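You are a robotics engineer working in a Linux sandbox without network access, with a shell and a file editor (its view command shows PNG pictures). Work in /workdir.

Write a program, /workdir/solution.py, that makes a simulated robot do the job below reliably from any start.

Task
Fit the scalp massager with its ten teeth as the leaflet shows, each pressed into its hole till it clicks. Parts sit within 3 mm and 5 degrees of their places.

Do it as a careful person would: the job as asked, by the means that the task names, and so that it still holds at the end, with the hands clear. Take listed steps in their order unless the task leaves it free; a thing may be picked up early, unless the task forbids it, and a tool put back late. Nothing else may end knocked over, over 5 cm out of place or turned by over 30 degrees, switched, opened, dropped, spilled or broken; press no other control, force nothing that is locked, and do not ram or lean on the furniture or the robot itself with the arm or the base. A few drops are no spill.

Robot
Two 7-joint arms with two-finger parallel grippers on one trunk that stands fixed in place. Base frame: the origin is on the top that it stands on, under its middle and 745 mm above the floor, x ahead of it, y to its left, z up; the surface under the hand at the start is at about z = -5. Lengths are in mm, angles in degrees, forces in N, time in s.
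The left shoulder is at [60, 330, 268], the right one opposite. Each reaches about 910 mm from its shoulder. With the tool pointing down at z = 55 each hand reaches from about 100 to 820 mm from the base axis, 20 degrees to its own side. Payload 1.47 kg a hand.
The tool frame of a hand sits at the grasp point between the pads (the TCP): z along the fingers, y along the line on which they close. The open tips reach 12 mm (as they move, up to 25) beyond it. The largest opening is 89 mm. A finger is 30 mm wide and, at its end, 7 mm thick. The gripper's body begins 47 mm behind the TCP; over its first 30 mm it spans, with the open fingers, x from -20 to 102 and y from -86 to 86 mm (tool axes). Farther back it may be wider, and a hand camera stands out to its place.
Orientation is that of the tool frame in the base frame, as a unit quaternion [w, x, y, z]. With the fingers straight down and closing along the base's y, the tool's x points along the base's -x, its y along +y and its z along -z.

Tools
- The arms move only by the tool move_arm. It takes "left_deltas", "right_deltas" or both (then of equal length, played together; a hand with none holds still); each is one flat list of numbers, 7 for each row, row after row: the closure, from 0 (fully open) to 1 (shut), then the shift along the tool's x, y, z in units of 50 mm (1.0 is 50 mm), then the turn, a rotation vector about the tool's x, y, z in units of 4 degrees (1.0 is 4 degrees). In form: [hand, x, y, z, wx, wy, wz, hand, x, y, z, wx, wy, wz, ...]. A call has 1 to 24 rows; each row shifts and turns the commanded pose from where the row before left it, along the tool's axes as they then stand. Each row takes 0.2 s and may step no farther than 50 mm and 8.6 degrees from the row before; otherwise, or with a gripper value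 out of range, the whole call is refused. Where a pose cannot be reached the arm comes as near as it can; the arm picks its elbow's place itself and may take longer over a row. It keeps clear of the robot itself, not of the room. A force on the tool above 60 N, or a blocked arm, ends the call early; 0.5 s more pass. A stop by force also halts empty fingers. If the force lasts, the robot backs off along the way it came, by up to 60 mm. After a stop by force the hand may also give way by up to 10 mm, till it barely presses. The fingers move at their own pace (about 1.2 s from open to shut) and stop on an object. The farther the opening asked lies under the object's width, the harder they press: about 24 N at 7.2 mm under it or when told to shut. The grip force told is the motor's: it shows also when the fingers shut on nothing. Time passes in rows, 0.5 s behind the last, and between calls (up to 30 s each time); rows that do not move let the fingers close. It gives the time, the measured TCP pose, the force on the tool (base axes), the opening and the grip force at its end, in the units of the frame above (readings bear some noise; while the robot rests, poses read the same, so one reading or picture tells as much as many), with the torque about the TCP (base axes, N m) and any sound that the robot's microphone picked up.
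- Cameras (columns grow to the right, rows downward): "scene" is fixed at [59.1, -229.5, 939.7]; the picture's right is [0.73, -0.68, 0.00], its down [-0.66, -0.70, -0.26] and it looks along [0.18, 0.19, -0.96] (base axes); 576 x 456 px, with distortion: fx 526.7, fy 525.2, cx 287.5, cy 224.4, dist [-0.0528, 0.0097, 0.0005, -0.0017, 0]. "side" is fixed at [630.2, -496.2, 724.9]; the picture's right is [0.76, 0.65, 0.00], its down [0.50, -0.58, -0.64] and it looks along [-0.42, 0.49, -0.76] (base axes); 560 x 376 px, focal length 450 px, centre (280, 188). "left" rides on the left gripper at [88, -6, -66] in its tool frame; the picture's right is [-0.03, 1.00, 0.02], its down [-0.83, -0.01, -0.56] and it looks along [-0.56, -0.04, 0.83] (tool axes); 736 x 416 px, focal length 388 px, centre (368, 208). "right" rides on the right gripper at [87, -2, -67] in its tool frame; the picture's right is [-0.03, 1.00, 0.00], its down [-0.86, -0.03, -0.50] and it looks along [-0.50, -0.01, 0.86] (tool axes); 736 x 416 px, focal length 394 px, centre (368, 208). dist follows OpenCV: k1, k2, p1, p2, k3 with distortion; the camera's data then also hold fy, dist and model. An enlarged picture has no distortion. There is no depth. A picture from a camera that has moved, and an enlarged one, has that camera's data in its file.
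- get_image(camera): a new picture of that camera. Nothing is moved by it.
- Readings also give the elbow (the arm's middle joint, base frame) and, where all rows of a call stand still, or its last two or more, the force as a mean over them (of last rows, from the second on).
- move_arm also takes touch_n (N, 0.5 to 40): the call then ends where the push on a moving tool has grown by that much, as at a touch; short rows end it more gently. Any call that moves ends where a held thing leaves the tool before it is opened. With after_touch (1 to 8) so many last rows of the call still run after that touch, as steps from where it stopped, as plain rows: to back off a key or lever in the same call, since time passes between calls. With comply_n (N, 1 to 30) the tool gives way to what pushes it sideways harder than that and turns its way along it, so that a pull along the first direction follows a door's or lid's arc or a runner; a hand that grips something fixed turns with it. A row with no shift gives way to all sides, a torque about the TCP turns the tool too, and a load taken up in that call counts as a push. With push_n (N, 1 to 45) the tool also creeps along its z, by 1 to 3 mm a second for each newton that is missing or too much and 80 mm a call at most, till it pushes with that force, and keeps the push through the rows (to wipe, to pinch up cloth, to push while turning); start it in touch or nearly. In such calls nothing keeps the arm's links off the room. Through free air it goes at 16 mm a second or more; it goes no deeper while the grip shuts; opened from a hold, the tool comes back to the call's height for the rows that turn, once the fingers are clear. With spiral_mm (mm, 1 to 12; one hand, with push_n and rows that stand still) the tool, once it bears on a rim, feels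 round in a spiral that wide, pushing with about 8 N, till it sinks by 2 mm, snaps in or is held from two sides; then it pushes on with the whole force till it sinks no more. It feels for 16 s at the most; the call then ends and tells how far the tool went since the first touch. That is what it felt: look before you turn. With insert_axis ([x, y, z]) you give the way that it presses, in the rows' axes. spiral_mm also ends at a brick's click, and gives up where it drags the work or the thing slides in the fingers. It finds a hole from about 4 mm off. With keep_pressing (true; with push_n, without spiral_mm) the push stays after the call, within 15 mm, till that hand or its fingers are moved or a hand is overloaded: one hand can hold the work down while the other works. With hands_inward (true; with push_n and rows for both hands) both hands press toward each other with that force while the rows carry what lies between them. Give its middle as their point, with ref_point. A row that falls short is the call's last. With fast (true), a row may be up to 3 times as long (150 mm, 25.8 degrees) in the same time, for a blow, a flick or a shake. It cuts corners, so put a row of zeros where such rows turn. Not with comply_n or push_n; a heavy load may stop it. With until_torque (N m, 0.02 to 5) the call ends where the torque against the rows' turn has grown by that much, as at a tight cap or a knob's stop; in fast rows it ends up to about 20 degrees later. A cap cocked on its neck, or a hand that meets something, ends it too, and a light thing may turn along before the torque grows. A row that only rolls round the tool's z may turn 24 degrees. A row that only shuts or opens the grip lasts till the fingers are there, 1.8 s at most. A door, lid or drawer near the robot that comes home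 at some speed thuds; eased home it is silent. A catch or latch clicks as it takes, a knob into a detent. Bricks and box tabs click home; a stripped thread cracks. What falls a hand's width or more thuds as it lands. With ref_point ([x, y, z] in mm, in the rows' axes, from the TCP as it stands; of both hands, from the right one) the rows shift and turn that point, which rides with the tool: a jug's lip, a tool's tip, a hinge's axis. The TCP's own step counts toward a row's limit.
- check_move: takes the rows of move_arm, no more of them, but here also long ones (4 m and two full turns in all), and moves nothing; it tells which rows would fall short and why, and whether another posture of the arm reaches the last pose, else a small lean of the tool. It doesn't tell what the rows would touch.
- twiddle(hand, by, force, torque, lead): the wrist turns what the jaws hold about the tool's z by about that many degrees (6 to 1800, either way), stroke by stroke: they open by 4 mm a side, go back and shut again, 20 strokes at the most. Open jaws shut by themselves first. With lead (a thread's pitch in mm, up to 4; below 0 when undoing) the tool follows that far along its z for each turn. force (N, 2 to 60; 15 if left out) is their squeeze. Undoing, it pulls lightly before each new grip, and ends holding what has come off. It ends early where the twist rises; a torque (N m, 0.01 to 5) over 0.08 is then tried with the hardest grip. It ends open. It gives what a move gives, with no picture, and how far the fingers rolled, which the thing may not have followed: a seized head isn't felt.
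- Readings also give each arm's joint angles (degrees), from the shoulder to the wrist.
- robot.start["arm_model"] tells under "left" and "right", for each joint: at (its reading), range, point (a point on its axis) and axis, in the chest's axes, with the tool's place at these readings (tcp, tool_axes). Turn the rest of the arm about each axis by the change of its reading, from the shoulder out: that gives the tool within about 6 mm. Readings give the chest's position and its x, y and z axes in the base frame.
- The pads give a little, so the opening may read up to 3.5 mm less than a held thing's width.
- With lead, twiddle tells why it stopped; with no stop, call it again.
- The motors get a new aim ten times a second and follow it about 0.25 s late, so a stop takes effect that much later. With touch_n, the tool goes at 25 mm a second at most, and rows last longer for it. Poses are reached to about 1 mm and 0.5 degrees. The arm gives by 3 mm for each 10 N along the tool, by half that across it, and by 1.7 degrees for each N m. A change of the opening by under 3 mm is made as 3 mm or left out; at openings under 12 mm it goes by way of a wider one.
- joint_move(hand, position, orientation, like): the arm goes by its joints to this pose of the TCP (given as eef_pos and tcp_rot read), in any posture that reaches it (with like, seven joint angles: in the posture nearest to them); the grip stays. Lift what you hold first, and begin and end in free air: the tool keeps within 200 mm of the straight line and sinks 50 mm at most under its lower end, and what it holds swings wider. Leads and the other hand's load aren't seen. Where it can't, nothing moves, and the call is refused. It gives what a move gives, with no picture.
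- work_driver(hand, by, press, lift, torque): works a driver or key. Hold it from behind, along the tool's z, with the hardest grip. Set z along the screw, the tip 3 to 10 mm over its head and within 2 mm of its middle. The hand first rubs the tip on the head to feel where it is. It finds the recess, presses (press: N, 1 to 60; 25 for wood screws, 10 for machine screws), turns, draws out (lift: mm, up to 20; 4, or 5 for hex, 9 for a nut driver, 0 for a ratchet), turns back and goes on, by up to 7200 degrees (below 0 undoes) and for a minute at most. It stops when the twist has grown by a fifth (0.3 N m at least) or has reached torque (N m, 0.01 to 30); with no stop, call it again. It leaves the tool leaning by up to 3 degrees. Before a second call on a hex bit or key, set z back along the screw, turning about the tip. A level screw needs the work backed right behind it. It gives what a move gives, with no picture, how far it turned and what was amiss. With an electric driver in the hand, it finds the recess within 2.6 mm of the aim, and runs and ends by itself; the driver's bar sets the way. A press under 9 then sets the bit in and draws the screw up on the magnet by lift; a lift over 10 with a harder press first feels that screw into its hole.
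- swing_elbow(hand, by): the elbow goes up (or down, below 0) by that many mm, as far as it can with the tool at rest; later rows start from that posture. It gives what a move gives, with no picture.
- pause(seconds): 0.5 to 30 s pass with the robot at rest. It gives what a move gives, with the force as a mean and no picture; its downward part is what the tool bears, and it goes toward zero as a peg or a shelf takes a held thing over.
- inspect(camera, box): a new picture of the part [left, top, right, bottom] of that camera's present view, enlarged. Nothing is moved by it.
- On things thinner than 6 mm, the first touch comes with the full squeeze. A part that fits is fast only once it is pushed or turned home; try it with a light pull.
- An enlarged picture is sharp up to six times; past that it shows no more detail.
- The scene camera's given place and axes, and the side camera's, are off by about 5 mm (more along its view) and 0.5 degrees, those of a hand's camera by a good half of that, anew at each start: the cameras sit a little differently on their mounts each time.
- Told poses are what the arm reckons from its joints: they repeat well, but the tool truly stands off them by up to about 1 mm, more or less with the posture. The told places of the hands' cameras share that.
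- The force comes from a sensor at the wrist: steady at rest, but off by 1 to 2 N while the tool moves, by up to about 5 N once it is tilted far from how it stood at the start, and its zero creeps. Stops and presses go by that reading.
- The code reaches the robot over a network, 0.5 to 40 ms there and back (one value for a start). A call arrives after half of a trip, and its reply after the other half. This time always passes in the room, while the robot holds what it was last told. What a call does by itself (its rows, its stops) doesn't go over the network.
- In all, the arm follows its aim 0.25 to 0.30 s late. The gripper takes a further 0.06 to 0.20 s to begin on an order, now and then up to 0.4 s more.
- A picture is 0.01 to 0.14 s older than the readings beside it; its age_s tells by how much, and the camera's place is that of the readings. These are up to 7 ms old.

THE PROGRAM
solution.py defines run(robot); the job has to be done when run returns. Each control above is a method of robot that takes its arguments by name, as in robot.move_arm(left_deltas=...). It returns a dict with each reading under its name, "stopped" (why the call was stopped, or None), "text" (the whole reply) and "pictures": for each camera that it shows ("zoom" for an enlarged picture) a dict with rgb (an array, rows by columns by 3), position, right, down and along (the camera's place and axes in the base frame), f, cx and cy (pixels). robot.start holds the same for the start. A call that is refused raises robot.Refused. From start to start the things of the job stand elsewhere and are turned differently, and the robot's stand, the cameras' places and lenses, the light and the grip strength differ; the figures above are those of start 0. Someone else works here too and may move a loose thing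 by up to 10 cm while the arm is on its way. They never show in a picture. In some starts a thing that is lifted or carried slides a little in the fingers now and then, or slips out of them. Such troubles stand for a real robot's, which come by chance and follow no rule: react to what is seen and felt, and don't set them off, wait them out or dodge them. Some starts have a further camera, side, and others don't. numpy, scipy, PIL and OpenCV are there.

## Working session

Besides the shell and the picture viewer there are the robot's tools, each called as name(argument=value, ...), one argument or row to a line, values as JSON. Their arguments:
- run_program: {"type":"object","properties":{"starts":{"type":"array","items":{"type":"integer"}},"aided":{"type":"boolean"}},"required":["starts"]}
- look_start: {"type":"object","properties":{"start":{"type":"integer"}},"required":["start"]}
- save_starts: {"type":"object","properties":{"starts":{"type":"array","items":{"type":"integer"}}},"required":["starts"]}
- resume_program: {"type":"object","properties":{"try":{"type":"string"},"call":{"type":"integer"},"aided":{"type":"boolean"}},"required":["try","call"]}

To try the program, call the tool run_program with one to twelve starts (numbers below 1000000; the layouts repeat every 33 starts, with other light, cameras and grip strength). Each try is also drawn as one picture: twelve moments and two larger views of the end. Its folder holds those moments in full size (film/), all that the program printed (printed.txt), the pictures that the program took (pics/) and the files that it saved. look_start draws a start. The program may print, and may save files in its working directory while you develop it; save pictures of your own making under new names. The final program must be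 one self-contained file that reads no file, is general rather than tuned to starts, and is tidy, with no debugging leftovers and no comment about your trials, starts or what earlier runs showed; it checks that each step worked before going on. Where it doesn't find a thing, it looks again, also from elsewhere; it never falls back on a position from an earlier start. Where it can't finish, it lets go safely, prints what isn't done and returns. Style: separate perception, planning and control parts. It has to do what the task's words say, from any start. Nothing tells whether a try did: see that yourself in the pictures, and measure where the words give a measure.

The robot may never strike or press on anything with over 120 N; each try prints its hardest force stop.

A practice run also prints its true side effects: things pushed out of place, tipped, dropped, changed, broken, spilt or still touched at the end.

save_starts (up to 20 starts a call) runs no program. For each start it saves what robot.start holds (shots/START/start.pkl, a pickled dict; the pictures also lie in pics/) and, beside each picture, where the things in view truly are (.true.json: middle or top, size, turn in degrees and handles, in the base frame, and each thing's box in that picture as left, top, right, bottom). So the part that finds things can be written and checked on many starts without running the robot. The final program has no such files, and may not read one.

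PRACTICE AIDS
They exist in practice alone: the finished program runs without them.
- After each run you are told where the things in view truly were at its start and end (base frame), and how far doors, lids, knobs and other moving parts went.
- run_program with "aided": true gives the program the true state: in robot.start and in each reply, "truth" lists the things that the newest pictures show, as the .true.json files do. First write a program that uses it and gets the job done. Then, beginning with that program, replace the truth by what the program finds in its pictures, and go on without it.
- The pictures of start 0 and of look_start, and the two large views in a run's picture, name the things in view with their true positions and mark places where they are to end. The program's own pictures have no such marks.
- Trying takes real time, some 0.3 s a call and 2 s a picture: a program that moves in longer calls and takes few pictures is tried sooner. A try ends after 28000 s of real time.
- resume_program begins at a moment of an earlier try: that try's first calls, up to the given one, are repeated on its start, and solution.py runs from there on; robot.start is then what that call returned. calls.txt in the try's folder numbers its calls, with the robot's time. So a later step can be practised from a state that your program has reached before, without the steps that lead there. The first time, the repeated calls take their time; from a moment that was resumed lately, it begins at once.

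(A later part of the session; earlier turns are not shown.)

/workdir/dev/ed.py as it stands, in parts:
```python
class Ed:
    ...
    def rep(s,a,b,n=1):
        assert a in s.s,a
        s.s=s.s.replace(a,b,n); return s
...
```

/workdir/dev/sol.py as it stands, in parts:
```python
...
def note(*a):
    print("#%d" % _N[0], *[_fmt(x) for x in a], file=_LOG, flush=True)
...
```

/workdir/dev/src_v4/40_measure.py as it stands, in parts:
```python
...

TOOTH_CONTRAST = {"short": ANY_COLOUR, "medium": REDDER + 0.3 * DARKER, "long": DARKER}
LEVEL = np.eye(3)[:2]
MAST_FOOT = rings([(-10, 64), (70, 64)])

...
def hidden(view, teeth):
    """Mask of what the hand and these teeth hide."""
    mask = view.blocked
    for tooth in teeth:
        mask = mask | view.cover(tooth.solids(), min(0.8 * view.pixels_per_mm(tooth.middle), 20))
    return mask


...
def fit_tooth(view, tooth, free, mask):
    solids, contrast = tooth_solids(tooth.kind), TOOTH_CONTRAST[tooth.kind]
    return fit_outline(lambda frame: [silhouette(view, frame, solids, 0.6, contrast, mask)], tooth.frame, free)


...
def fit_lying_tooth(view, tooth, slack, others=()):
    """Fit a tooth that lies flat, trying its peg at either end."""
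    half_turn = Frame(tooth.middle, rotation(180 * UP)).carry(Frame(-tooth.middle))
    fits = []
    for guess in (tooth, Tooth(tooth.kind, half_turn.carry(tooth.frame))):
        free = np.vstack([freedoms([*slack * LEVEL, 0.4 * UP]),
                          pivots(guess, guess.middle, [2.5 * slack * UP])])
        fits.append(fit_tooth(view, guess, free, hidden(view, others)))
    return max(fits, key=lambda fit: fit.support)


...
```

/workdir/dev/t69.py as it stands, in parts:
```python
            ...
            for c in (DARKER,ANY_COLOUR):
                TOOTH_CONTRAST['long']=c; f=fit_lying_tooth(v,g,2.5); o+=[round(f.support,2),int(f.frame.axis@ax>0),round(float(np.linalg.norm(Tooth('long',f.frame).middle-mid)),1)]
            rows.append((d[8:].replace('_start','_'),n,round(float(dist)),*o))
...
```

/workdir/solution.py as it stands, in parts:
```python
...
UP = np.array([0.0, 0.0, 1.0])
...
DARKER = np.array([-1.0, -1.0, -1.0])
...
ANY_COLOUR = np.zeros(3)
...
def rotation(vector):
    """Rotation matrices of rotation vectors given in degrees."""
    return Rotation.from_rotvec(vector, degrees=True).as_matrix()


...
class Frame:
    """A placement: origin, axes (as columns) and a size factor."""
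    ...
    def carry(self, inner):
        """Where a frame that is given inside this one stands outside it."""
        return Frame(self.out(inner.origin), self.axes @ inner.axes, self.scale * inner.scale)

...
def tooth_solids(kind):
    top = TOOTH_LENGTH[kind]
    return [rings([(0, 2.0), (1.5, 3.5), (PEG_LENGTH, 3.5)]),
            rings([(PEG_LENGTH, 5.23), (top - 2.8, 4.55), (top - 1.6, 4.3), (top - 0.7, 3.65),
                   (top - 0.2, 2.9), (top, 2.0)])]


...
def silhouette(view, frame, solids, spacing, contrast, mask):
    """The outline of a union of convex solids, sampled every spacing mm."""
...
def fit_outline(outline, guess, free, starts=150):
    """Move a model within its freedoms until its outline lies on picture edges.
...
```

```bash
cd /workdir; grep -n "fit_tooth\|fit_lying_tooth" -r src; sed -n 1,330p src/70_job.py
```

```text
src/40_measure.py:59:def fit_tooth(view, tooth, free, mask):
src/40_measure.py:77:def fit_lying_tooth(view, tooth, slack, others=()):
src/40_measure.py:84:        fits.append(fit_tooth(view, guess, free, hidden(view, others)))
src/70_job.py:471:        fit = view and fit_lying_tooth(view, guess, 2.5, self.scene.teeth())
src/70_job.py:649:        fit = view and (fit_lying_tooth(view, old, 2.0, scene.teeth()) if old.flat
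# ======================================================================
# Control: moving about and looking round
# ======================================================================

@dataclass
class Load:
    """A tooth in a hand: the pick that took it, and how it sits now in the tool frame."""
    pick: Pick
    held: Tooth
    width: float
    unseen: int = 0     # how many looks in a row have failed to show that


class Workplace:
    """Moves the hands safely and keeps the scene up to date."""

    def __init__(self, robot):
        self.rig = Rig(robot)
        chest = np.array(robot.start["chest position"], float)
        self.arms = {hand: Arm(hand, robot.start["arm_model"][hand], chest) for hand in HANDS}
        self.scene = Scene(plates=[Frame(arm.shoulder * [1, 1, 0]) for arm in self.arms.values()])
        self.planner = Planner(self.arms, self.scene)
        self.load = None
        self.option = None      # the one that is being carried out
        self.shunned = []       # options that went wrong, or are not to be repeated
        self.trails = {hand: self.rig.pose(hand)[None] for hand in HANDS}   # the way each hand came
        self.rack_views = []    # where the camera stood to look for racks
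        self.last_seen = None

    def held(self, hand):
        return self.load.held if self.load and self.load.pick.hand == hand else None

    def carried(self):
        """The tooth in the hand, if any, in the base frame."""
        if self.load is None:
            return []
        held = self.load.held
        return [Tooth(held.kind, self.rig.tool(self.load.pick.hand).carry(held.frame))]

    # ---- moving about

    def body(self, hand):
        """An arm as it stands, as spheres."""
        return self.arms[hand].balls(self.rig.joints(hand)[None], self.rig.opening(hand))

    def keeps_apart(self, hand, sweep):
        """Whether an arm can make this sweep without coming too near the other one."""
        other = self.body(OTHER_HAND[hand])
        return hands_gap(sweep, other) > min(15, hands_gap(self.body(hand), other) - 5)

    def clear_part(self, hand, path):
        """A path from where a hand is, as far as it is clear."""
        clear = self.planner.clearance(path, self.rig.opening(hand), self.held(hand))
        return path[:np.argmax(np.append(clear < min(clear[0] - 0.5, 3), True))]

    def way_out(self, hand):
        """A path that takes a hand farther from a column, where the robot may not let it rise."""
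        start = self.rig.pose(hand)
        goal = self.planner.skirting(start, self.rig.opening(hand), 18)
        return start[None] if np.allclose(goal, start) else self.clear_part(hand, line_of_poses(start, goal, 2, 1))

    def way_back(self, hand):
        """A path from where a hand is back along the way that it came."""
        start, trail = self.rig.pose(hand), self.trails[hand][::-1]
        if np.linalg.norm(trail[0, :3] - start[:3]) > 60:
            return start[None]
        start[3] = trail[0, 3] + wrap(start[3] - trail[0, 3])
        return self.clear_part(hand, np.vstack([line_of_poses(start, trail[0], 5, 1), trail[1:]]))

    def routes(self, hand, goal):
        """A few routes to a goal: direct ones, then those that first lead out of a nook."""
        rig = self.rig
        onward = partial(self.planner.routes, hand, goal=goal, opening=rig.opening(hand), held=self.held(hand))
        yield from itertools.islice(onward(rig.pose(hand), rig.joints(hand)), 3)
        back = self.way_back(hand)
        counts = sorted({min(count, len(back)) for count in (20, 40, 70)})
        for lead in [self.way_out(hand)] + [back[:count] for count in counts]:
            joints = self.arms[hand].solve(lead[-1:])[0][0]
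            for route in itertools.islice(onward(lead[-1], joints), 1) if len(lead) > 1 else ():
                yield joined(lead, route)

    def travel(self, hand, goal, sink=0.0, opening=0.0, right_of_way=2):
        """Go to a pose if a clear route leads there, and the hand can then open and sink that far.

        With a right of way of 1 the other arm makes room; with 2 this one
        first lets the other one out, should they bar each other's way.
        """
        rig, arm = self.rig, self.arms[hand]
        skirting = partial(self.planner.skirting, opening=max(opening, rig.opening(hand)))
        for index, path in enumerate(self.routes(hand, skirting(goal))):
            descent = skirting(raised(np.r_[goal[:3], path[-1, 3:]], np.linspace(0, -sink, 4)))
            postures = arm.solve(np.vstack([path[::3], descent, raised(descent[0], sink)]))[0]
            if postures[:-1, 3].max() > max(179, postures[0, 3] + 3):
                continue
            sweep = arm.balls(postures, rig.opening(hand))
            if right_of_way and index == 0:
                self.make_way(OTHER_HAND[hand], sweep)
                if right_of_way == 2 and not self.keeps_apart(hand, sweep):
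                    self.make_way(OTHER_HAND[hand], sweep, right_of_way=1)
                    return self.travel(hand, goal, sink, opening, right_of_way=0)
            if not self.keeps_apart(hand, sweep): note("  arms", hand)
            if self.keeps_apart(hand, sweep) and rig.in_reach(hand, np.vstack([path, descent[-1]])):
                self.trails[hand] = joined(self.way_back(hand)[::-1], path)[-70:]
                self.go_along(hand, path)
                if self.planner.posture_holds(hand, rig.joints(hand), descent) < len(descent):
                    self.restore_posture(hand)
                return True
        return False

    def make_way(self, hand, sweep, right_of_way=0):
        """Park an arm if it stands where the other one is going."""
        rig, arm = self.rig, self.arms[hand]

        def nuisance(pose):
            return intrusion(arm.balls(arm.solve(pose[None])[0], rig.opening(hand)), sweep)[0]

        here = nuisance(rig.pose(hand))
        for place in self.in_turn(self.planner.parking(hand, rig.joints(hand), sweep), 4) if here > 1.6 else ():
            if nuisance(place.pose) < here - 0.6: note("park", hand, here, nuisance(place.pose), place.pose[:4])
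            if nuisance(place.pose) < here - 0.6 and self.travel(hand, place.pose, right_of_way=right_of_way):
                break
        if intrusion(self.body(hand), sweep)[0] > max(1.6, nuisance(rig.pose(hand)) + 0.5):
            self.restore_posture(hand)

    def go_along(self, hand, path):
        """Follow a route, stopping to restore the arm's posture wherever it strays too far."""
        rig = self.rig
        while len(path) > 1:
            count = self.planner.posture_holds(hand, rig.joints(hand), path)
            if count < min(len(path), 12):
                self.restore_posture(hand)
                count = max(self.planner.posture_holds(hand, rig.joints(hand), path), 6)
            rig.follow(hand, path[:count])
            path = path[count - 1:]

    def restore_posture(self, hand):
        """Bring the elbow back up: exactly in free air, else as far as it swings by itself."""
        rig, arm, opening = self.rig, self.arms[hand], self.rig.opening(hand)
        planned, reached = arm.solve(rig.pose(hand)[None])
        postures = np.linspace(rig.joints(hand), planned[0], 12)
        elbows = arm.skeleton(postures)[:, 8]
        if not reached[0] or np.abs(postures[-1] - postures[0]).max() < 4:
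            return
        t0, p0 = rig.reading["time"], rig.pose(hand)  # note(
        if (abs(postures[-1, 6] - postures[0, 6]) < 180
                and self.planner.passable(hand, postures) and self.planner.stays_in_room(hand, postures)
                and self.planner.clearance(arm.poses(postures), opening, self.held(hand)).min() > 8
                and self.keeps_apart(hand, arm.balls(postures, opening))):
            with suppress(Setback):
                rig.take_posture(hand, planned[0])
                note("posture", hand, (postures[-1] - postures[0])[0], np.linalg.norm(arm.poses(postures)[:, :3] - p0[:3], axis=1).max(), np.abs(rig.joints(hand) - planned).max(), (rig.pose(hand) - p0)[:3], rig.reading["time"] - t0)
                return
        if elbows[-1, 2] > elbows[0, 2] + 6:
            rig.raise_elbow(hand, elbows[-1, 2] - elbows[0, 2])
            note("elbow", hand, (postures[-1] - postures[0])[0], np.abs(rig.joints(hand) - planned).max())

    def short_way(self, hand, goal, spacing):
        """A path to a pose near by: straight, except that it bends round a column."""
        start = self.rig.pose(hand)
        start[3] = goal[3] + wrap(start[3] - goal[3])
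        line = line_of_poses(start, goal, spacing, 1)
        return np.vstack([start, self.planner.skirting(line[1:], self.rig.opening(hand))])

    def edge_to(self, hand, goal):
        """Go to a pose near by, among the things."""
        path = self.short_way(hand, goal, 5)
        clear = self.planner.clearance(path, self.rig.opening(hand))
        if clear.min() < min(clear[0], 0) - 1:
            raise Setback(f"something is in the {hand} hand's way")
        self.rig.follow(hand, path, gently=True)

    def edge_over(self, hand, pose):
        """Go to where the hand can sink straight down to a pose."""
        high = raised(pose, 24)
        unhindered = np.allclose(self.planner.skirting(high, self.rig.opening(hand)), high)
        self.edge_to(hand, high if unhindered else raised(pose, 6))

    def rise(self, hand, height, spacing=10.0):
        path = self.short_way(hand, raised(self.rig.pose(hand), height), spacing)
        self.rig.play(hand, self.rig.rows(hand, path))

    def in_turn(self, options, count):
        """The cheapest options, shunning those like the ones that were tried or went wrong."""
        costs = np.array([option.cost for option in options])
        for mishap in self.shunned if options else ():
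            costs += 1.5 * resemblance(options, mishap)
        for _ in range(min(count, len(options))):
            best = int(np.argmin(costs))
            yield options[best]
            costs += 1.5 * resemblance(options, options[best])
            costs[best] = np.inf

    def reach(self, options, hover=0.0):
        """Bring a hand above the best option that can be reached; gives it, or None."""
        option = self.reach_any(options, hover)
        return option or self.reach_any(list(self.unhindered(options)), hover)

    def unhindered(self, options):
        """Those options that keep clear of the other arm where it stands now."""
        for hand in sorted({option.hand for option in options}):
            arm, own = self.arms[hand], [option for option in options if option.hand == hand]
            bodies = arm.balls(arm.solve(np.array([option.pose for option in own]))[0], self.rig.opening(hand))
            yield from (option for option, body in zip(own, bodies) if self.keeps_apart(hand, body[None]))

    def reach_any(self, options, hover):
        rig = self.rig
        for option in self.in_turn(options, 10):
            hand, goal = option.hand, raised(option.pose, hover)
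            note("option", type(option).__name__, hand, option.cost, option.pose, option.opening, getattr(option, "pinch", ""), getattr(option, "upright", ""))
            if option.opening is not None and option.opening < rig.opening(hand):
                rig.set_opening(hand, option.opening)
            self.shunned.append(option)
            self.option = None
            if self.travel(hand, goal, hover, option.opening or 0):
                self.option = self.shunned.pop()
                if option.opening is not None:
                    rig.set_opening(hand, option.opening)
                return option
        return None

    def aim(self, point, distance, slant, hands=HANDS, unlike=()):
        """Bring a hand's camera to bear on a point; gives the hand, or None."""
        rig = self.rig
        hands = [self.load.pick.hand] if self.load else hands
        option = self.reach([option for hand in hands for option in self.planner.viewpoints(
            hand, rig.joints(hand), rig.mounts[hand], point, distance, slant, self.held(hand), unlike)])
        return option and option.hand

    def overview(self, point, distance=330):
        """A hand and its whole picture from above a point; both None if out of reach."""
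        hand = self.aim(np.r_[point[:2], self.scene.table], distance, 8)
        if hand is None:
            return None, None
        self.clear_view(hand)
        return hand, self.rig.picture(hand)

    def clear_view(self, hand):
        """Take the fingers out of their camera's way, unless they hold a tooth."""
        if not self.held(hand):
            self.rig.set_opening(hand, FULL_OPENING)

    def fixed_views(self):
        return [self.rig.picture(camera) for camera in self.rig.lenses if camera not in HANDS]

    # ---- the first look

    def survey(self):
        """Find the massager, the leaflet, the racks and the loose teeth."""
        rig, scene = self.rig, self.scene
        views = {camera: rig.view(camera, picture, True)
                 for camera, picture in rig.robot.start["pictures"].items()}
        for attempt in range(4):
            score, frame = max((spot_massager(view, scene, (320, 0), 640, 5)
                                for view in views.values()), key=lambda found: found[0])
            scene.massager = Massager(frame)
            scene.work = Frame.flat(*frame.origin, frame.yaw if frame.yaw < 0 else frame.yaw - 180)
            figures, scene.leaflet = spot_leaflet(list(views.values()), scene)
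            note("first", score, frame.origin, figures)
            if score > 0.45 and figures > 0.4:
                break
            self.step_aside(attempt)
            views = {camera: rig.picture(camera) for camera in views}
        else:
            raise Setback("the massager and its leaflet are not in sight")
        self.persist(lambda: self.find_massager(measure=True))
        self.persist(self.find_racks)
        if len(scene.racks) == 2:
            left, right = sorted((rack.frame.origin for rack in scene.racks), key=lambda at: -at[1])
            scene.work = Frame.flat(*scene.massager.frame.origin, bearing(right - left))

    def persist(self, step, attempts=4):
        """Try a step again after setbacks; the last setback is passed on."""
        for _ in range(attempts - 1):
            try:
                return step()
            except Setback as setback:
                print(f"Trying again: {setback}.")
        return step()

    def step_aside(self, attempt):
        """Draw both hands back high over the table, to see past them and from elsewhere."""
        for hand, arm in self.arms.items():
            start = self.rig.pose(hand)
            high = raised(start, max(370 - start[2], 0))
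            swing = arm.side * (20 if attempt % 2 else -20)
            there = arm.shoulder + 280 * heading(arm.azimuth(start) + swing)
            back = np.r_[there[:2], high[2], high[3] + swing, high[4:]]
            path = np.vstack([line_of_poses(start, high, 10, 3), line_of_poses(high, back, 10, 3)])
            if self.rig.in_reach(hand, path):
                self.rig.follow(hand, path)

    # ---- the massager

    def find_massager(self, measure=False):
        """Find the massager from above; measure also takes its height and size."""
        scene, massager = self.scene, self.scene.massager
        last = massager.frame
        for offset in ((-15, 0, 0), (-90, 60, 0), (60, -60, 0)):
            hand, view = self.overview(last.out(offset), 270)
            if view is None:
                continue
            _, massager.frame = spot_massager(view, scene, last.origin, 300, 2.5)
            free = freedoms(3 * LEVEL, [2 * UP], 0.04 * measure)
            fit = fit_holder([view], massager, free, self.carried(), starts=400)
            note("massager", fit.frame.origin, fit.frame.yaw, fit.frame.scale, fit.parts)
            massager.frame = fit.frame
            if fit.support > 0.4 and (not measure or self.measure_massager(hand)):
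                scene.mat = spot_mat(view, scene)
                return
        massager.frame = last
        raise Setback("the massager was not found")

    def measure_massager(self, hand):
        """Take the table's height and the size of all parts from two close views."""
        scene, massager = self.scene, self.scene.massager
        head, views = massager.frame.out([-46, 0, 0]), []
        for _ in range(2):
            if self.aim(head, 180, 20, [hand], [view.camera.origin for view in views]) is None:
                return False
            views.append(self.rig.close_up(hand, massager.corners()[0], 8))
        free = freedoms(2 * LEVEL, [0.7 * UP], 0.02)
        massager.frame = fit_holder(views[:1], massager, free, starts=400).frame
        along_sight = np.r_[0.03 * (massager.frame.origin - views[0].camera.origin), 0, 0, 0, 0.03]
        fit = fit_holder(views, massager, np.vstack([0.25 * free, along_sight]), starts=400)
        note("measured", fit.frame.origin, fit.frame.yaw, fit.frame.scale, fit.parts)
        if min(fit.parts[1::2]) < 0.25:
            return False
        massager.frame, scene.scale = fit.frame, fit.frame.scale
        scene.table = fit.frame.origin[2] - (MASSAGER_HEIGHT + MAT_HEIGHT) * scene.scale
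        return True
```

```bash
cd /workdir; sed -n 330,720p src/70_job.py
```

```text
        return True

    def sight_holder(self, hand, holder, hole, slack=2.0):
        """Measure a holder round one hole from where the hand is; False if it is not there."""
        points = np.vstack([holder.mouth(hole), holder.seated(hole, "short").below_top(0)])
        view = self.rig.close_up(hand, points, 24)
        if view is None:
            return False
        others = self.carried() + self.scene.loose
        turn = pivots(Tooth("short", holder.frame), holder.mouth(hole), [0.5 * slack * UP])
        fit = fit_holder([view], holder, np.vstack([freedoms([*slack * LEVEL, 0.6 * UP]), turn]), others)
        note("sight", hole, fit.frame.out(holder.holes[hole]), fit.frame.out(holder.holes[hole]) - holder.mouth(hole), fit.parts, fit.count)
        if fit.support < 0.42 or fit.count < 40:
            return False
        holder.frame = fit.frame
        return True

    def expect_holder(self, hand, holder, hole):
        if not self.sight_holder(hand, holder, hole):
            self.refind(holder)
            raise Setback("the hole is not where it was")

    # ---- racks and loose teeth

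    def find_racks(self):
        """Look for racks until two are known: where the fixed cameras hint, then beside the mat."""
        scene, work = self.scene, self.scene.massager.frame
        hints = [frame.origin for view in self.fixed_views()
                 for frame in spot_racks(view, scene, work.origin, 400, 4)]
        hints += list(work.out([(x, y, 0) for y in (0, 100, -100) for x in (-210, 210)]))
        for hint in hints:
            if len(scene.racks) < 2 and not self.near_rack(hint, 130):
                self.find_rack(hint)

    def near_rack(self, point, distance):
        return any(np.linalg.norm((rack.frame.origin - point)[:2]) < distance for rack in self.scene.racks)

    def find_rack(self, hint):
        """Add the racks that show near a point to the scene, with their teeth."""
        scene, found = self.scene, []
        hand = self.aim(hint, 260, 28, unlike=self.rack_views[-3:])
        if hand is None:
            return
        self.rack_views.append(self.rig.camera(hand).origin)
        self.clear_view(hand)
        for frame in spot_racks(self.rig.picture(hand), scene, hint, 240, 2):
            if len(scene.racks) < 2 and not self.near_rack(frame.origin, 70):
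                view = self.rig.close_up(hand, frame.out(corners(RACK_WITH_TEETH)), 10)
                rack = view and identify_rack(view, frame, self.carried())
                if rack:
                    scene.racks.append(rack)
                    found.append((rack, view))
        for rack, view in found:
            self.check_slots(rack, [view])

    def check_slots(self, rack, views=()):
        """Look from one side after another until each slot that seems empty shows its rim or a tooth."""
        unclear = {slot: Counter() for slot in rack.holes if slot not in rack.filled}
        points = rack.frame.out(corners(RACK_WITH_TEETH))
        more = (self.rig.close_up(hand, points, 10) for hand in self.look_round(rack.frame.origin, 230))
        for view in filter(None, itertools.chain(views, more)) if unclear else ():
            for slot, votes in list(unclear.items()):
                evidence, kind, _ = read_hole(view, rack, slot, 2.0)
                note("slot", slot, kind, evidence)
                votes[kind] += max(evidence - 0.5, 0)
                if votes[kind] > 0.35:
                    del unclear[slot]
                    rack.filled.update({slot: kind} if kind else {})
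            if not unclear:
                return

    def missing(self, kind):
        """How many teeth of a kind are not accounted for."""
        needed = sum(len(holes) for step_kind, holes in LEAFLET_STEPS if step_kind == kind)
        return needed - sum(tooth.kind == kind for tooth in self.scene.teeth() + self.carried())

    def search(self, kind, hole):
        """Look ever farther round for any teeth of a kind that are not accounted for."""
        scene = self.scene
        if self.missing(kind) > 0 and len(scene.racks) < 2:
            self.find_racks()
        racks = sorted(scene.racks, key=lambda rack: len(rack.filled))
        holders = [rack.frame.origin for rack in racks] + [scene.massager.mouth(hole)]
        recent = [] if self.last_seen is None else [self.last_seen]
        table = sorted(scene.work.out(np.column_stack(grid(np.arange(-420, 421, 140), (-150, 80), [0]))),
                       key=lambda place: np.linalg.norm(place - (recent + holders)[0]))
        lying, stray = partial(self.find_loose_teeth, kind), partial(self.find_stray_tooth, kind, hole=hole)
        for look, targets in ((lying, recent), (stray, recent), (lying, holders), (self.check_slots, racks),
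                              (stray, holders), (lying, table)):
            for target in targets:
                if self.missing(kind) > 0:
                    look(target)
        if self.missing(kind) > 0: raise SystemExit("DEV missing " + kind)  # note(

    def look_round(self, point, distance):
        """Aim a camera at a point from three sides in turn; yields the hand each time."""
        places = []
        for _ in range(3):
            hand = self.aim(point, distance, 28, unlike=places)
            if hand:
                self.clear_view(hand)
                places.append(self.rig.camera(hand).origin)
                yield hand

    def find_stray_tooth(self, kind, place, hole):
        """Look for a tooth that stands, leans or has dropped into a hole."""
        rig, scene = self.rig, self.scene
        centre = np.r_[place[:2], scene.table + 25]
        views = [rig.picture(hand) for hand in self.look_round(centre, 230)]
        note("stray", kind, centre, dump(scene))
        rough = views and locate_stray_tooth(views, scene, spot_stray_teeth(views, scene, centre, kind), 0.4)
        note("  rough", rough and (rough.middle, bearing(rough.frame.axis), rough.frame.axis[2]))
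        if not rough:
            return
        views = [rig.close_up(hand, rough.balls()[:, :3], 16) for hand in self.look_round(rough.middle, 190)]
        tooth = locate_stray_tooth(list(filter(None, views)), scene,
                                   variants(scene, kind, rough.middle, rough.frame.axis), 0.52)
        note("  found", tooth and (tooth.middle, bearing(tooth.frame.axis), tooth.frame.axis[2]))
        if tooth is None or self.is_known(tooth):
            return
        seats = [(rack, slot) for rack in scene.racks for slot in rack.holes] + [(scene.massager, hole)]
        for holder, seat in seats:
            if seat not in holder.filled and np.linalg.norm(holder.seated(seat, kind).middle - tooth.middle) < 4.5:
                holder.filled[seat] = kind
                return
        lying = scene.lying(kind, tooth.middle, bearing(tooth.frame.axis))
        scene.loose.append(lying if tooth.flat and np.linalg.norm(lying.middle - tooth.middle) < 3 else tooth)

    def is_known(self, tooth):
        return any(np.linalg.norm(other.middle - tooth.middle) < 8 for other in self.scene.teeth())

    def find_loose_teeth(self, kind, place):
        """Look down on a place for teeth that lie flat."""
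        hand, view = self.overview(place)
        for guess in spot_loose_teeth(view, self.scene, place, kind) if view else ():
            if self.missing(kind) > 0:
                self.confirm_loose_tooth(hand, guess)

    def confirm_loose_tooth(self, hand, guess):
        """Add a lying tooth to the scene if a close-up bears it out; gives it, or None."""
        view = None if self.is_known(guess) else self.rig.close_up(hand, guess.balls()[:, :3], 18)
        fit = view and fit_lying_tooth(view, guess, 2.5, self.scene.teeth())
        note("confirm", fit and (Tooth(guess.kind, fit.frame).middle, bearing(fit.frame.axis), fit.support, fit.count))
        if not fit or fit.support <= 0.62 or fit.count <= 80:
            return None
        self.scene.loose.append(Tooth(guess.kind, fit.frame))
        return self.scene.loose[-1]

    def refind(self, holder):
        """Look again for a holder that is not where or as it was."""
        if holder is self.scene.massager:
            self.find_massager()
            return
        self.scene.racks.remove(holder)
        self.find_rack(holder.frame.origin)
        if len(self.scene.racks) < 2:
            self.find_racks()


# ======================================================================
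# Control: the job
# ======================================================================

TOUCH_FORCE = 2.5
PRESS_FORCE = 52.0
CHECK_FORCE = 18.0
HEIGHT_DOUBT = 3.8
MOVES_PER_TOOTH = 24
SETBACKS_PER_TOOTH = 10
# (distance, direction) from where a hole is seen; direction 0 leads away from the camera.
HOLE_SEARCH = [(0, 0), (0.6, 0), (1.6, 0), (1.4, 180), (1.3, 90), (1.3, 270), (2.8, 0), (2.6, 180)]


def hole_name(hole):
    return f"hole {hole[1]} of the {hole[0]} row"


class Job(Workplace):
    """Takes the teeth one by one, stands each in its hole and presses it home."""

    def __init__(self, robot):
        super().__init__(robot)
        self.clicked = set()
        self.pressed = []
        self.may_drag = True

    def work(self):
        """Follow the leaflet; a tooth that cannot be fitted ends the work, to keep the order."""
        self.survey()
        for kind, holes in LEAFLET_STEPS:
            for hole in holes:
                self.fit(kind, hole)

    def fit(self, kind, hole):
        """Fit one hole, trying again after setbacks."""
        setbacks = 0
        for _ in range(MOVES_PER_TOOTH):
            try:
                if hole not in self.scene.massager.filled:
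                    self.advance(kind, hole)
                if hole in self.scene.massager.filled:
                    self.press(hole)
                    self.shunned.clear()
                    return
            except Setback as setback:
                print(f"At {hole_name(hole)}: {setback}.")
                self.shunned += [self.option] if self.option else []
                setbacks += 1
                if setbacks == SETBACKS_PER_TOOTH:
                    break
        raise Setback(f"{hole_name(hole)} could not be fitted")

    def finish(self):
        """Put down what is still held, take the hands away and tell what is left undone."""
        for step in (self.let_go, *(partial(self.withdraw, hand) for hand in HANDS)):
            try:
                self.persist(step, 2)
            except Setback as setback:
                print(f"While clearing up: {setback}.")
        undone = [f"{kind} tooth in {hole_name(hole)}" for kind, holes in LEAFLET_STEPS
                  for hole in holes if hole not in self.clicked]
        print("Not done: " + "; ".join(undone) if undone else "All ten teeth have clicked home.")

    def let_go(self):
        self.check_load()
        if self.load:
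            self.put_aside(next(hole for hole in Massager.holes if hole not in self.scene.massager.filled))

    def withdraw(self, hand):
        """Take a hand up and away from the work."""
        pose = self.rig.pose(hand)
        if self.scene.leaflet and pose[2] < 180:
            work = np.array([[*self.scene.massager.frame.origin, 50]])
            if not self.travel(hand, raised(pose, 200 - pose[2])):
                self.reach(self.planner.parking(hand, self.rig.joints(hand), work))

    def advance(self, kind, hole):
        """Bring a tooth one move nearer to standing in its hole."""
        massager = self.scene.massager
        self.check_load()
        if self.load is None:
            self.search(kind, hole)
            if hole not in massager.filled:
                self.take(kind, hole)
        load = self.load
        if load and not (load.held.kind == kind and load.pick.upright and self.stand_in(massager, hole)):
            self.put_aside(hole)

    # ---- taking a tooth

    def take(self, kind, hole):
        """Take a tooth of that kind, or else make room for taking one."""
        scene = self.scene
        placing = partial(self.planner.insertion_cost, holder=scene.massager, hole=hole)
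        racked = [tooth for rack in scene.racks for tooth in rack.teeth() if tooth.kind == kind]
        option = self.reach(self.loose_options(kind, placing), 38)
        if option is None and racked:
            option = self.reach(self.planner.standing_picks(racked, placing), 38)
        if option is None:
            note("stuck", dump(scene))
            raise Setback(f"no {kind} tooth is in reach")
        if isinstance(option, Nudge):
            self.nudge(option)
        elif isinstance(option, Drag):
            self.drag(option)
        elif option.tooth in scene.loose:
            self.take_loose(option)
        else:
            rack, slot = self.grip_in_rack(option)
            del rack.filled[slot]
            self.lift()

    def loose_options(self, kind, placing):
        """Picks of the loose teeth of a kind; if those are poor, ways to make room too."""
        planner, teeth = self.planner, [tooth for tooth in self.scene.loose if tooth.kind == kind]
        options = [pick for tooth in teeth for pick in (
            planner.standing_picks([tooth], placing) if tooth.erect else planner.lying_picks(tooth, placing))]
        remedies = [(planner.nudges, 2.5), *[(planner.drags, 6.0)] * self.may_drag, (planner.clearings, 12.0)]
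        for remedy, poor in remedies:
            if min([np.inf] + [option.cost for option in options]) + len(self.shunned) > REGRASP_COST + poor:
                options += [option for tooth in teeth if tooth.flat for option in remedy(tooth)]
        return options

    def grip_in_rack(self, pick):
        """Grip a tooth that stands in a rack; gives the rack and the slot."""
        rig, hand = self.rig, pick.hand
        rack, slot = next((rack, slot) for rack in self.scene.racks for slot in rack.filled
                          if np.allclose(rack.seated(slot).middle, pick.tooth.middle))
        if self.sight_holder(hand, rack, slot):
            tooth = rack.seated(slot)
            pick.pose = pick.pose + np.r_[tooth.middle - pick.tooth.middle, 0, 0, 0]
            pick.tooth = tooth
            self.edge_to(hand, raised(pick.pose, 22))
            blocked = rig.lower(hand, pick.pose, 2 * TOUCH_FORCE, 4)
            if not blocked and self.grip(pick, 2 * TOOTH_RADIUS * self.scene.scale):
                return rack, slot
            rig.shift(hand, 36 * UP)
        self.refind(rack)
        raise Setback("the tooth in the rack is not where it was")

    def drag(self, drag):
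        """Draw a rack aside by one of its teeth; once only, so that it stays near its place."""
        rig, hand = self.rig, drag.hand
        rack, slot = self.grip_in_rack(drag)
        self.load, self.may_drag = None, False
        rig.shift(hand, drag.stroke, 2.5, touch_n=8)
        rack.frame = Frame((rig.pose(hand) - drag.pose)[:3] * [1, 1, 0]).carry(rack.frame)
        note("dragged", (rig.pose(hand) - drag.pose)[:3], rig.force(hand))
        rig.set_opening(hand, drag.opening)
        rig.shift(hand, 38 * UP)
        if not self.sight_holder(hand, rack, slot, 5):
            self.refind(rack)

    def sight_loose(self, option):
        """Measure a loose tooth from near by, and move the option's pose along with it."""
        scene, old = self.scene, option.tooth
        scene.loose.remove(old)
        self.last_seen = old.middle
        view = self.rig.close_up(option.hand, old.balls()[:, :3], 14)
        fit = view and (fit_lying_tooth(view, old, 2.0, scene.teeth()) if old.flat
                        else fit_stray_tooth(view, scene, old, 1.5))
        note("lying", fit and (Tooth(old.kind, fit.frame).middle, bearing(fit.frame.axis), fit.support, fit.count))
        if not fit or fit.support < 0.5:
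            raise Setback("the loose tooth is not where it was")
        option.tooth = Tooth(old.kind, fit.frame)
        if fit.frame.axis @ old.frame.axis < 0.95:
            scene.loose.append(option.tooth)
            raise Setback("the loose tooth points another way")
        turn = rotation(UP * old.flat * wrap(bearing(fit.frame.axis) - bearing(old.frame.axis)))
        option.pose = pose_of(Frame(option.tooth.middle, turn).carry(Frame(-old.middle)).carry(
            frame_of(option.pose)))

    def touch_down(self, hand, pose):
        """Sink onto what should be met at a pose; gives how far above it the hand stopped."""
        self.edge_over(hand, pose)
        self.rig.lower(hand, raised(pose, 4), 2 * TOUCH_FORCE, 3)
        self.rig.feel_down(hand, raised(pose, -4.5), pose[2] + 1, TOUCH_FORCE, 0.6)
        note("touch", self.rig.pose(hand)[2] - pose[2], self.rig.force(hand))
        return self.rig.pose(hand)[2] - pose[2]

    def nudge(self, nudge):
        """Roll or shove a lying tooth along with the shut finger tips."""
        self.sight_loose(nudge)
        rig, hand, tooth = self.rig, nudge.hand, nudge.tooth
        if abs(self.touch_down(hand, nudge.pose)) < HEIGHT_DOUBT:
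            rig.shift(hand, nudge.lift * UP)
            rig.shift(hand, nudge.stroke, 3, touch_n=8)
            note("nudged", nudge.lift, (rig.pose(hand) - nudge.pose)[:3], nudge.stroke, rig.force(hand))
        middle = tooth.middle + nudge.follows * (rig.pose(hand) - nudge.pose)[:3]
        rig.shift(hand, 8 * UP)
        rig.shift(hand, (nudge.pose - rig.pose(hand))[:3] * [1, 1, 0])
        self.rise(hand, 32)
        seen = self.confirm_loose_tooth(hand, self.scene.lying(tooth.kind, middle, bearing(tooth.frame.axis)))
        if seen is None or np.linalg.norm(seen.middle - tooth.middle) < 2.5:
            self.shunned.append(nudge)

    def take_loose(self, pick):
        """Take a loose tooth; if it lies flat, the fingers first feel for the ground."""
        rig, hand = self.rig, pick.hand
        self.sight_loose(pick)
        endwise = abs(pick.held.frame.axis[1]) > 0.7
        width = pick.tooth.length if endwise else 2 * TOOTH_RADIUS * self.scene.scale
        if pick.tooth.flat:
            offset = self.touch_down(hand, pick.pose)
            arrived = offset < HEIGHT_DOUBT
            pick.tooth.frame = Frame(min(offset, 0) * UP).carry(pick.tooth.frame)
            growth = max(tip_reach(width) - tip_reach(pick.opening), 0)
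            rig.shift(hand, (1.0 - growth * rig.tool(hand).axis[2]) * UP)
        else:
            self.edge_over(hand, pick.pose)
            rig.lower(hand, pick.pose, 2 * TOUCH_FORCE, 2)
            arrived = rig.pose(hand)[2] - pick.pose[2] < HEIGHT_DOUBT
        if arrived and self.grip(pick, width):
            self.lift()
            return
        self.rise(hand, 40)
        raise Setback("the fingers did not get the loose tooth")

    def grip(self, pick, width):
        """Shut the fingers; they open again unless they hold something of that width."""
        rig, hand = self.rig, pick.hand
        rig.set_opening(hand, 0)
        note("grip", rig.opening(hand), width, rig.force(hand), (rig.pose(hand) - pick.pose)[:3])
        if abs(rig.opening(hand) + PAD_GIVE - width) > 2.5:
            rig.set_opening(hand, pick.opening)
            return False
        pick.pose = rig.pose(hand)
        self.load = Load(pick, pick.held, rig.opening(hand))
        return True

    def lift(self):
```

```bash
cd /workdir/dev; cp -r ../src src_v5; python - <<'E'
from ed import Ed
with Ed('40_measure.py') as e:
    e.rep('''"long": DARKER}
LEVEL''','''"long": DARKER}
LYING_CONTRAST = {**TOOTH_CONTRAST, "long": ANY_COLOUR}     # a dark tooth need not be darker than its shadow
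LEVEL''')
    e.rep('''def fit_tooth(view, tooth, free, mask):
    solids, contrast = tooth_solids(tooth.kind), TOOTH_CONTRAST[tooth.kind]
    return fit_outline(lambda frame: [silhouette(view, frame, solids, 0.6, contrast, mask)], tooth.frame, free)


''','')
    e.rep('''    half_turn = Frame(tooth.middle, rotation(180 * UP)).carry(Frame(-tooth.middle))
    fits = []
''','''    solids, mask = tooth_solids(tooth.kind), hidden(view, others)

    def outline(frame):
        return [silhouette(view, frame, solids, 0.6, LYING_CONTRAST[tooth.kind], mask)]

    half_turn = Frame(tooth.middle, rotation(180 * UP)).carry(Frame(-tooth.middle))
    fits = []
''')
    e.rep('''        fits.append(fit_tooth(view, guess, free, hidden(view, others)))''','''        fits.append(fit_outline(outline, guess.frame, free))''')
E
sh build.sh; sed -i "s/TOOTH_CONTRAST\['long'\]=c/LYING_CONTRAST['long']=c/" t69.py; timeout 500 python t69.py > t69b.out; diff t69.out t69b.out && echo same; python final.py; cd ..; md5sum solution.py; diff solution.py dev/final_v1.py; python -c "import solution"; grep -c "note(" solution.py; cat dev/endcheck.py
```

```text
same
unused: ['run']
undefined: set()
2804 lines; long: []
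[]
acb902786a91067d760e0ddd66183e35  solution.py
717d716
< LYING_CONTRAST = {**TOOTH_CONTRAST, "long": ANY_COLOUR}     # a dark tooth need not be darker than its shadow
770a770,774
> def fit_tooth(view, tooth, free, mask):
>     solids, contrast = tooth_solids(tooth.kind), TOOTH_CONTRAST[tooth.kind]
>     return fit_outline(lambda frame: [silhouette(view, frame, solids, 0.6, contrast, mask)], tooth.frame, free)
> 
> 
786,790d789
<     solids, mask = tooth_solids(tooth.kind), hidden(view, others)
< 
<     def outline(frame):
<         return [silhouette(view, frame, solids, 0.6, LYING_CONTRAST[tooth.kind], mask)]
< 
796c795
<         fits.append(fit_outline(outline, guess.frame, free))
---
>         fits.append(fit_tooth(view, guess, free, hidden(view, others)))
0
import sys,numpy as np
from scipy.optimize import minimize_scalar
LEN=dict(L=55,M=47,S=39); ORDER='LMSMLLMSML'
H=[(k,np.array([f+19*i,y,8-9+LEN[k]/2])) for f,y in((-79.1,12.5),(-88.6,-12.5)) for i,k in enumerate('LMSML')]
for line in sys.stdin:
    v=list(map(float,line.split())); s,T,m,a=v[0],np.reshape(v[1:31],(10,3)),np.array(v[31:34]),np.radians(v[34])
    R=np.array([[np.cos(a),-np.sin(a),0],[np.sin(a),np.cos(a),0],[0,0,1]]); P=(T-m)@R
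    def errs(k): return [min(((np.linalg.norm(p-k*h),j,p[2]-k*h[2]) for j,(kk,h) in enumerate(H) if kk==kind)) for p,kind in zip(P,ORDER)]
    k=minimize_scalar(lambda k:sum(e[0]**2 for e in errs(k)),bounds=(.88,1.12),method='bounded').x; E=errs(k)
    print(int(s),'scale %.2f'%k,'holes',len({e[1] for e in E}),'max off %.1f'%max(e[0] for e in E),'max dz %.1f'%max(abs(e[2]) for e in E))
```

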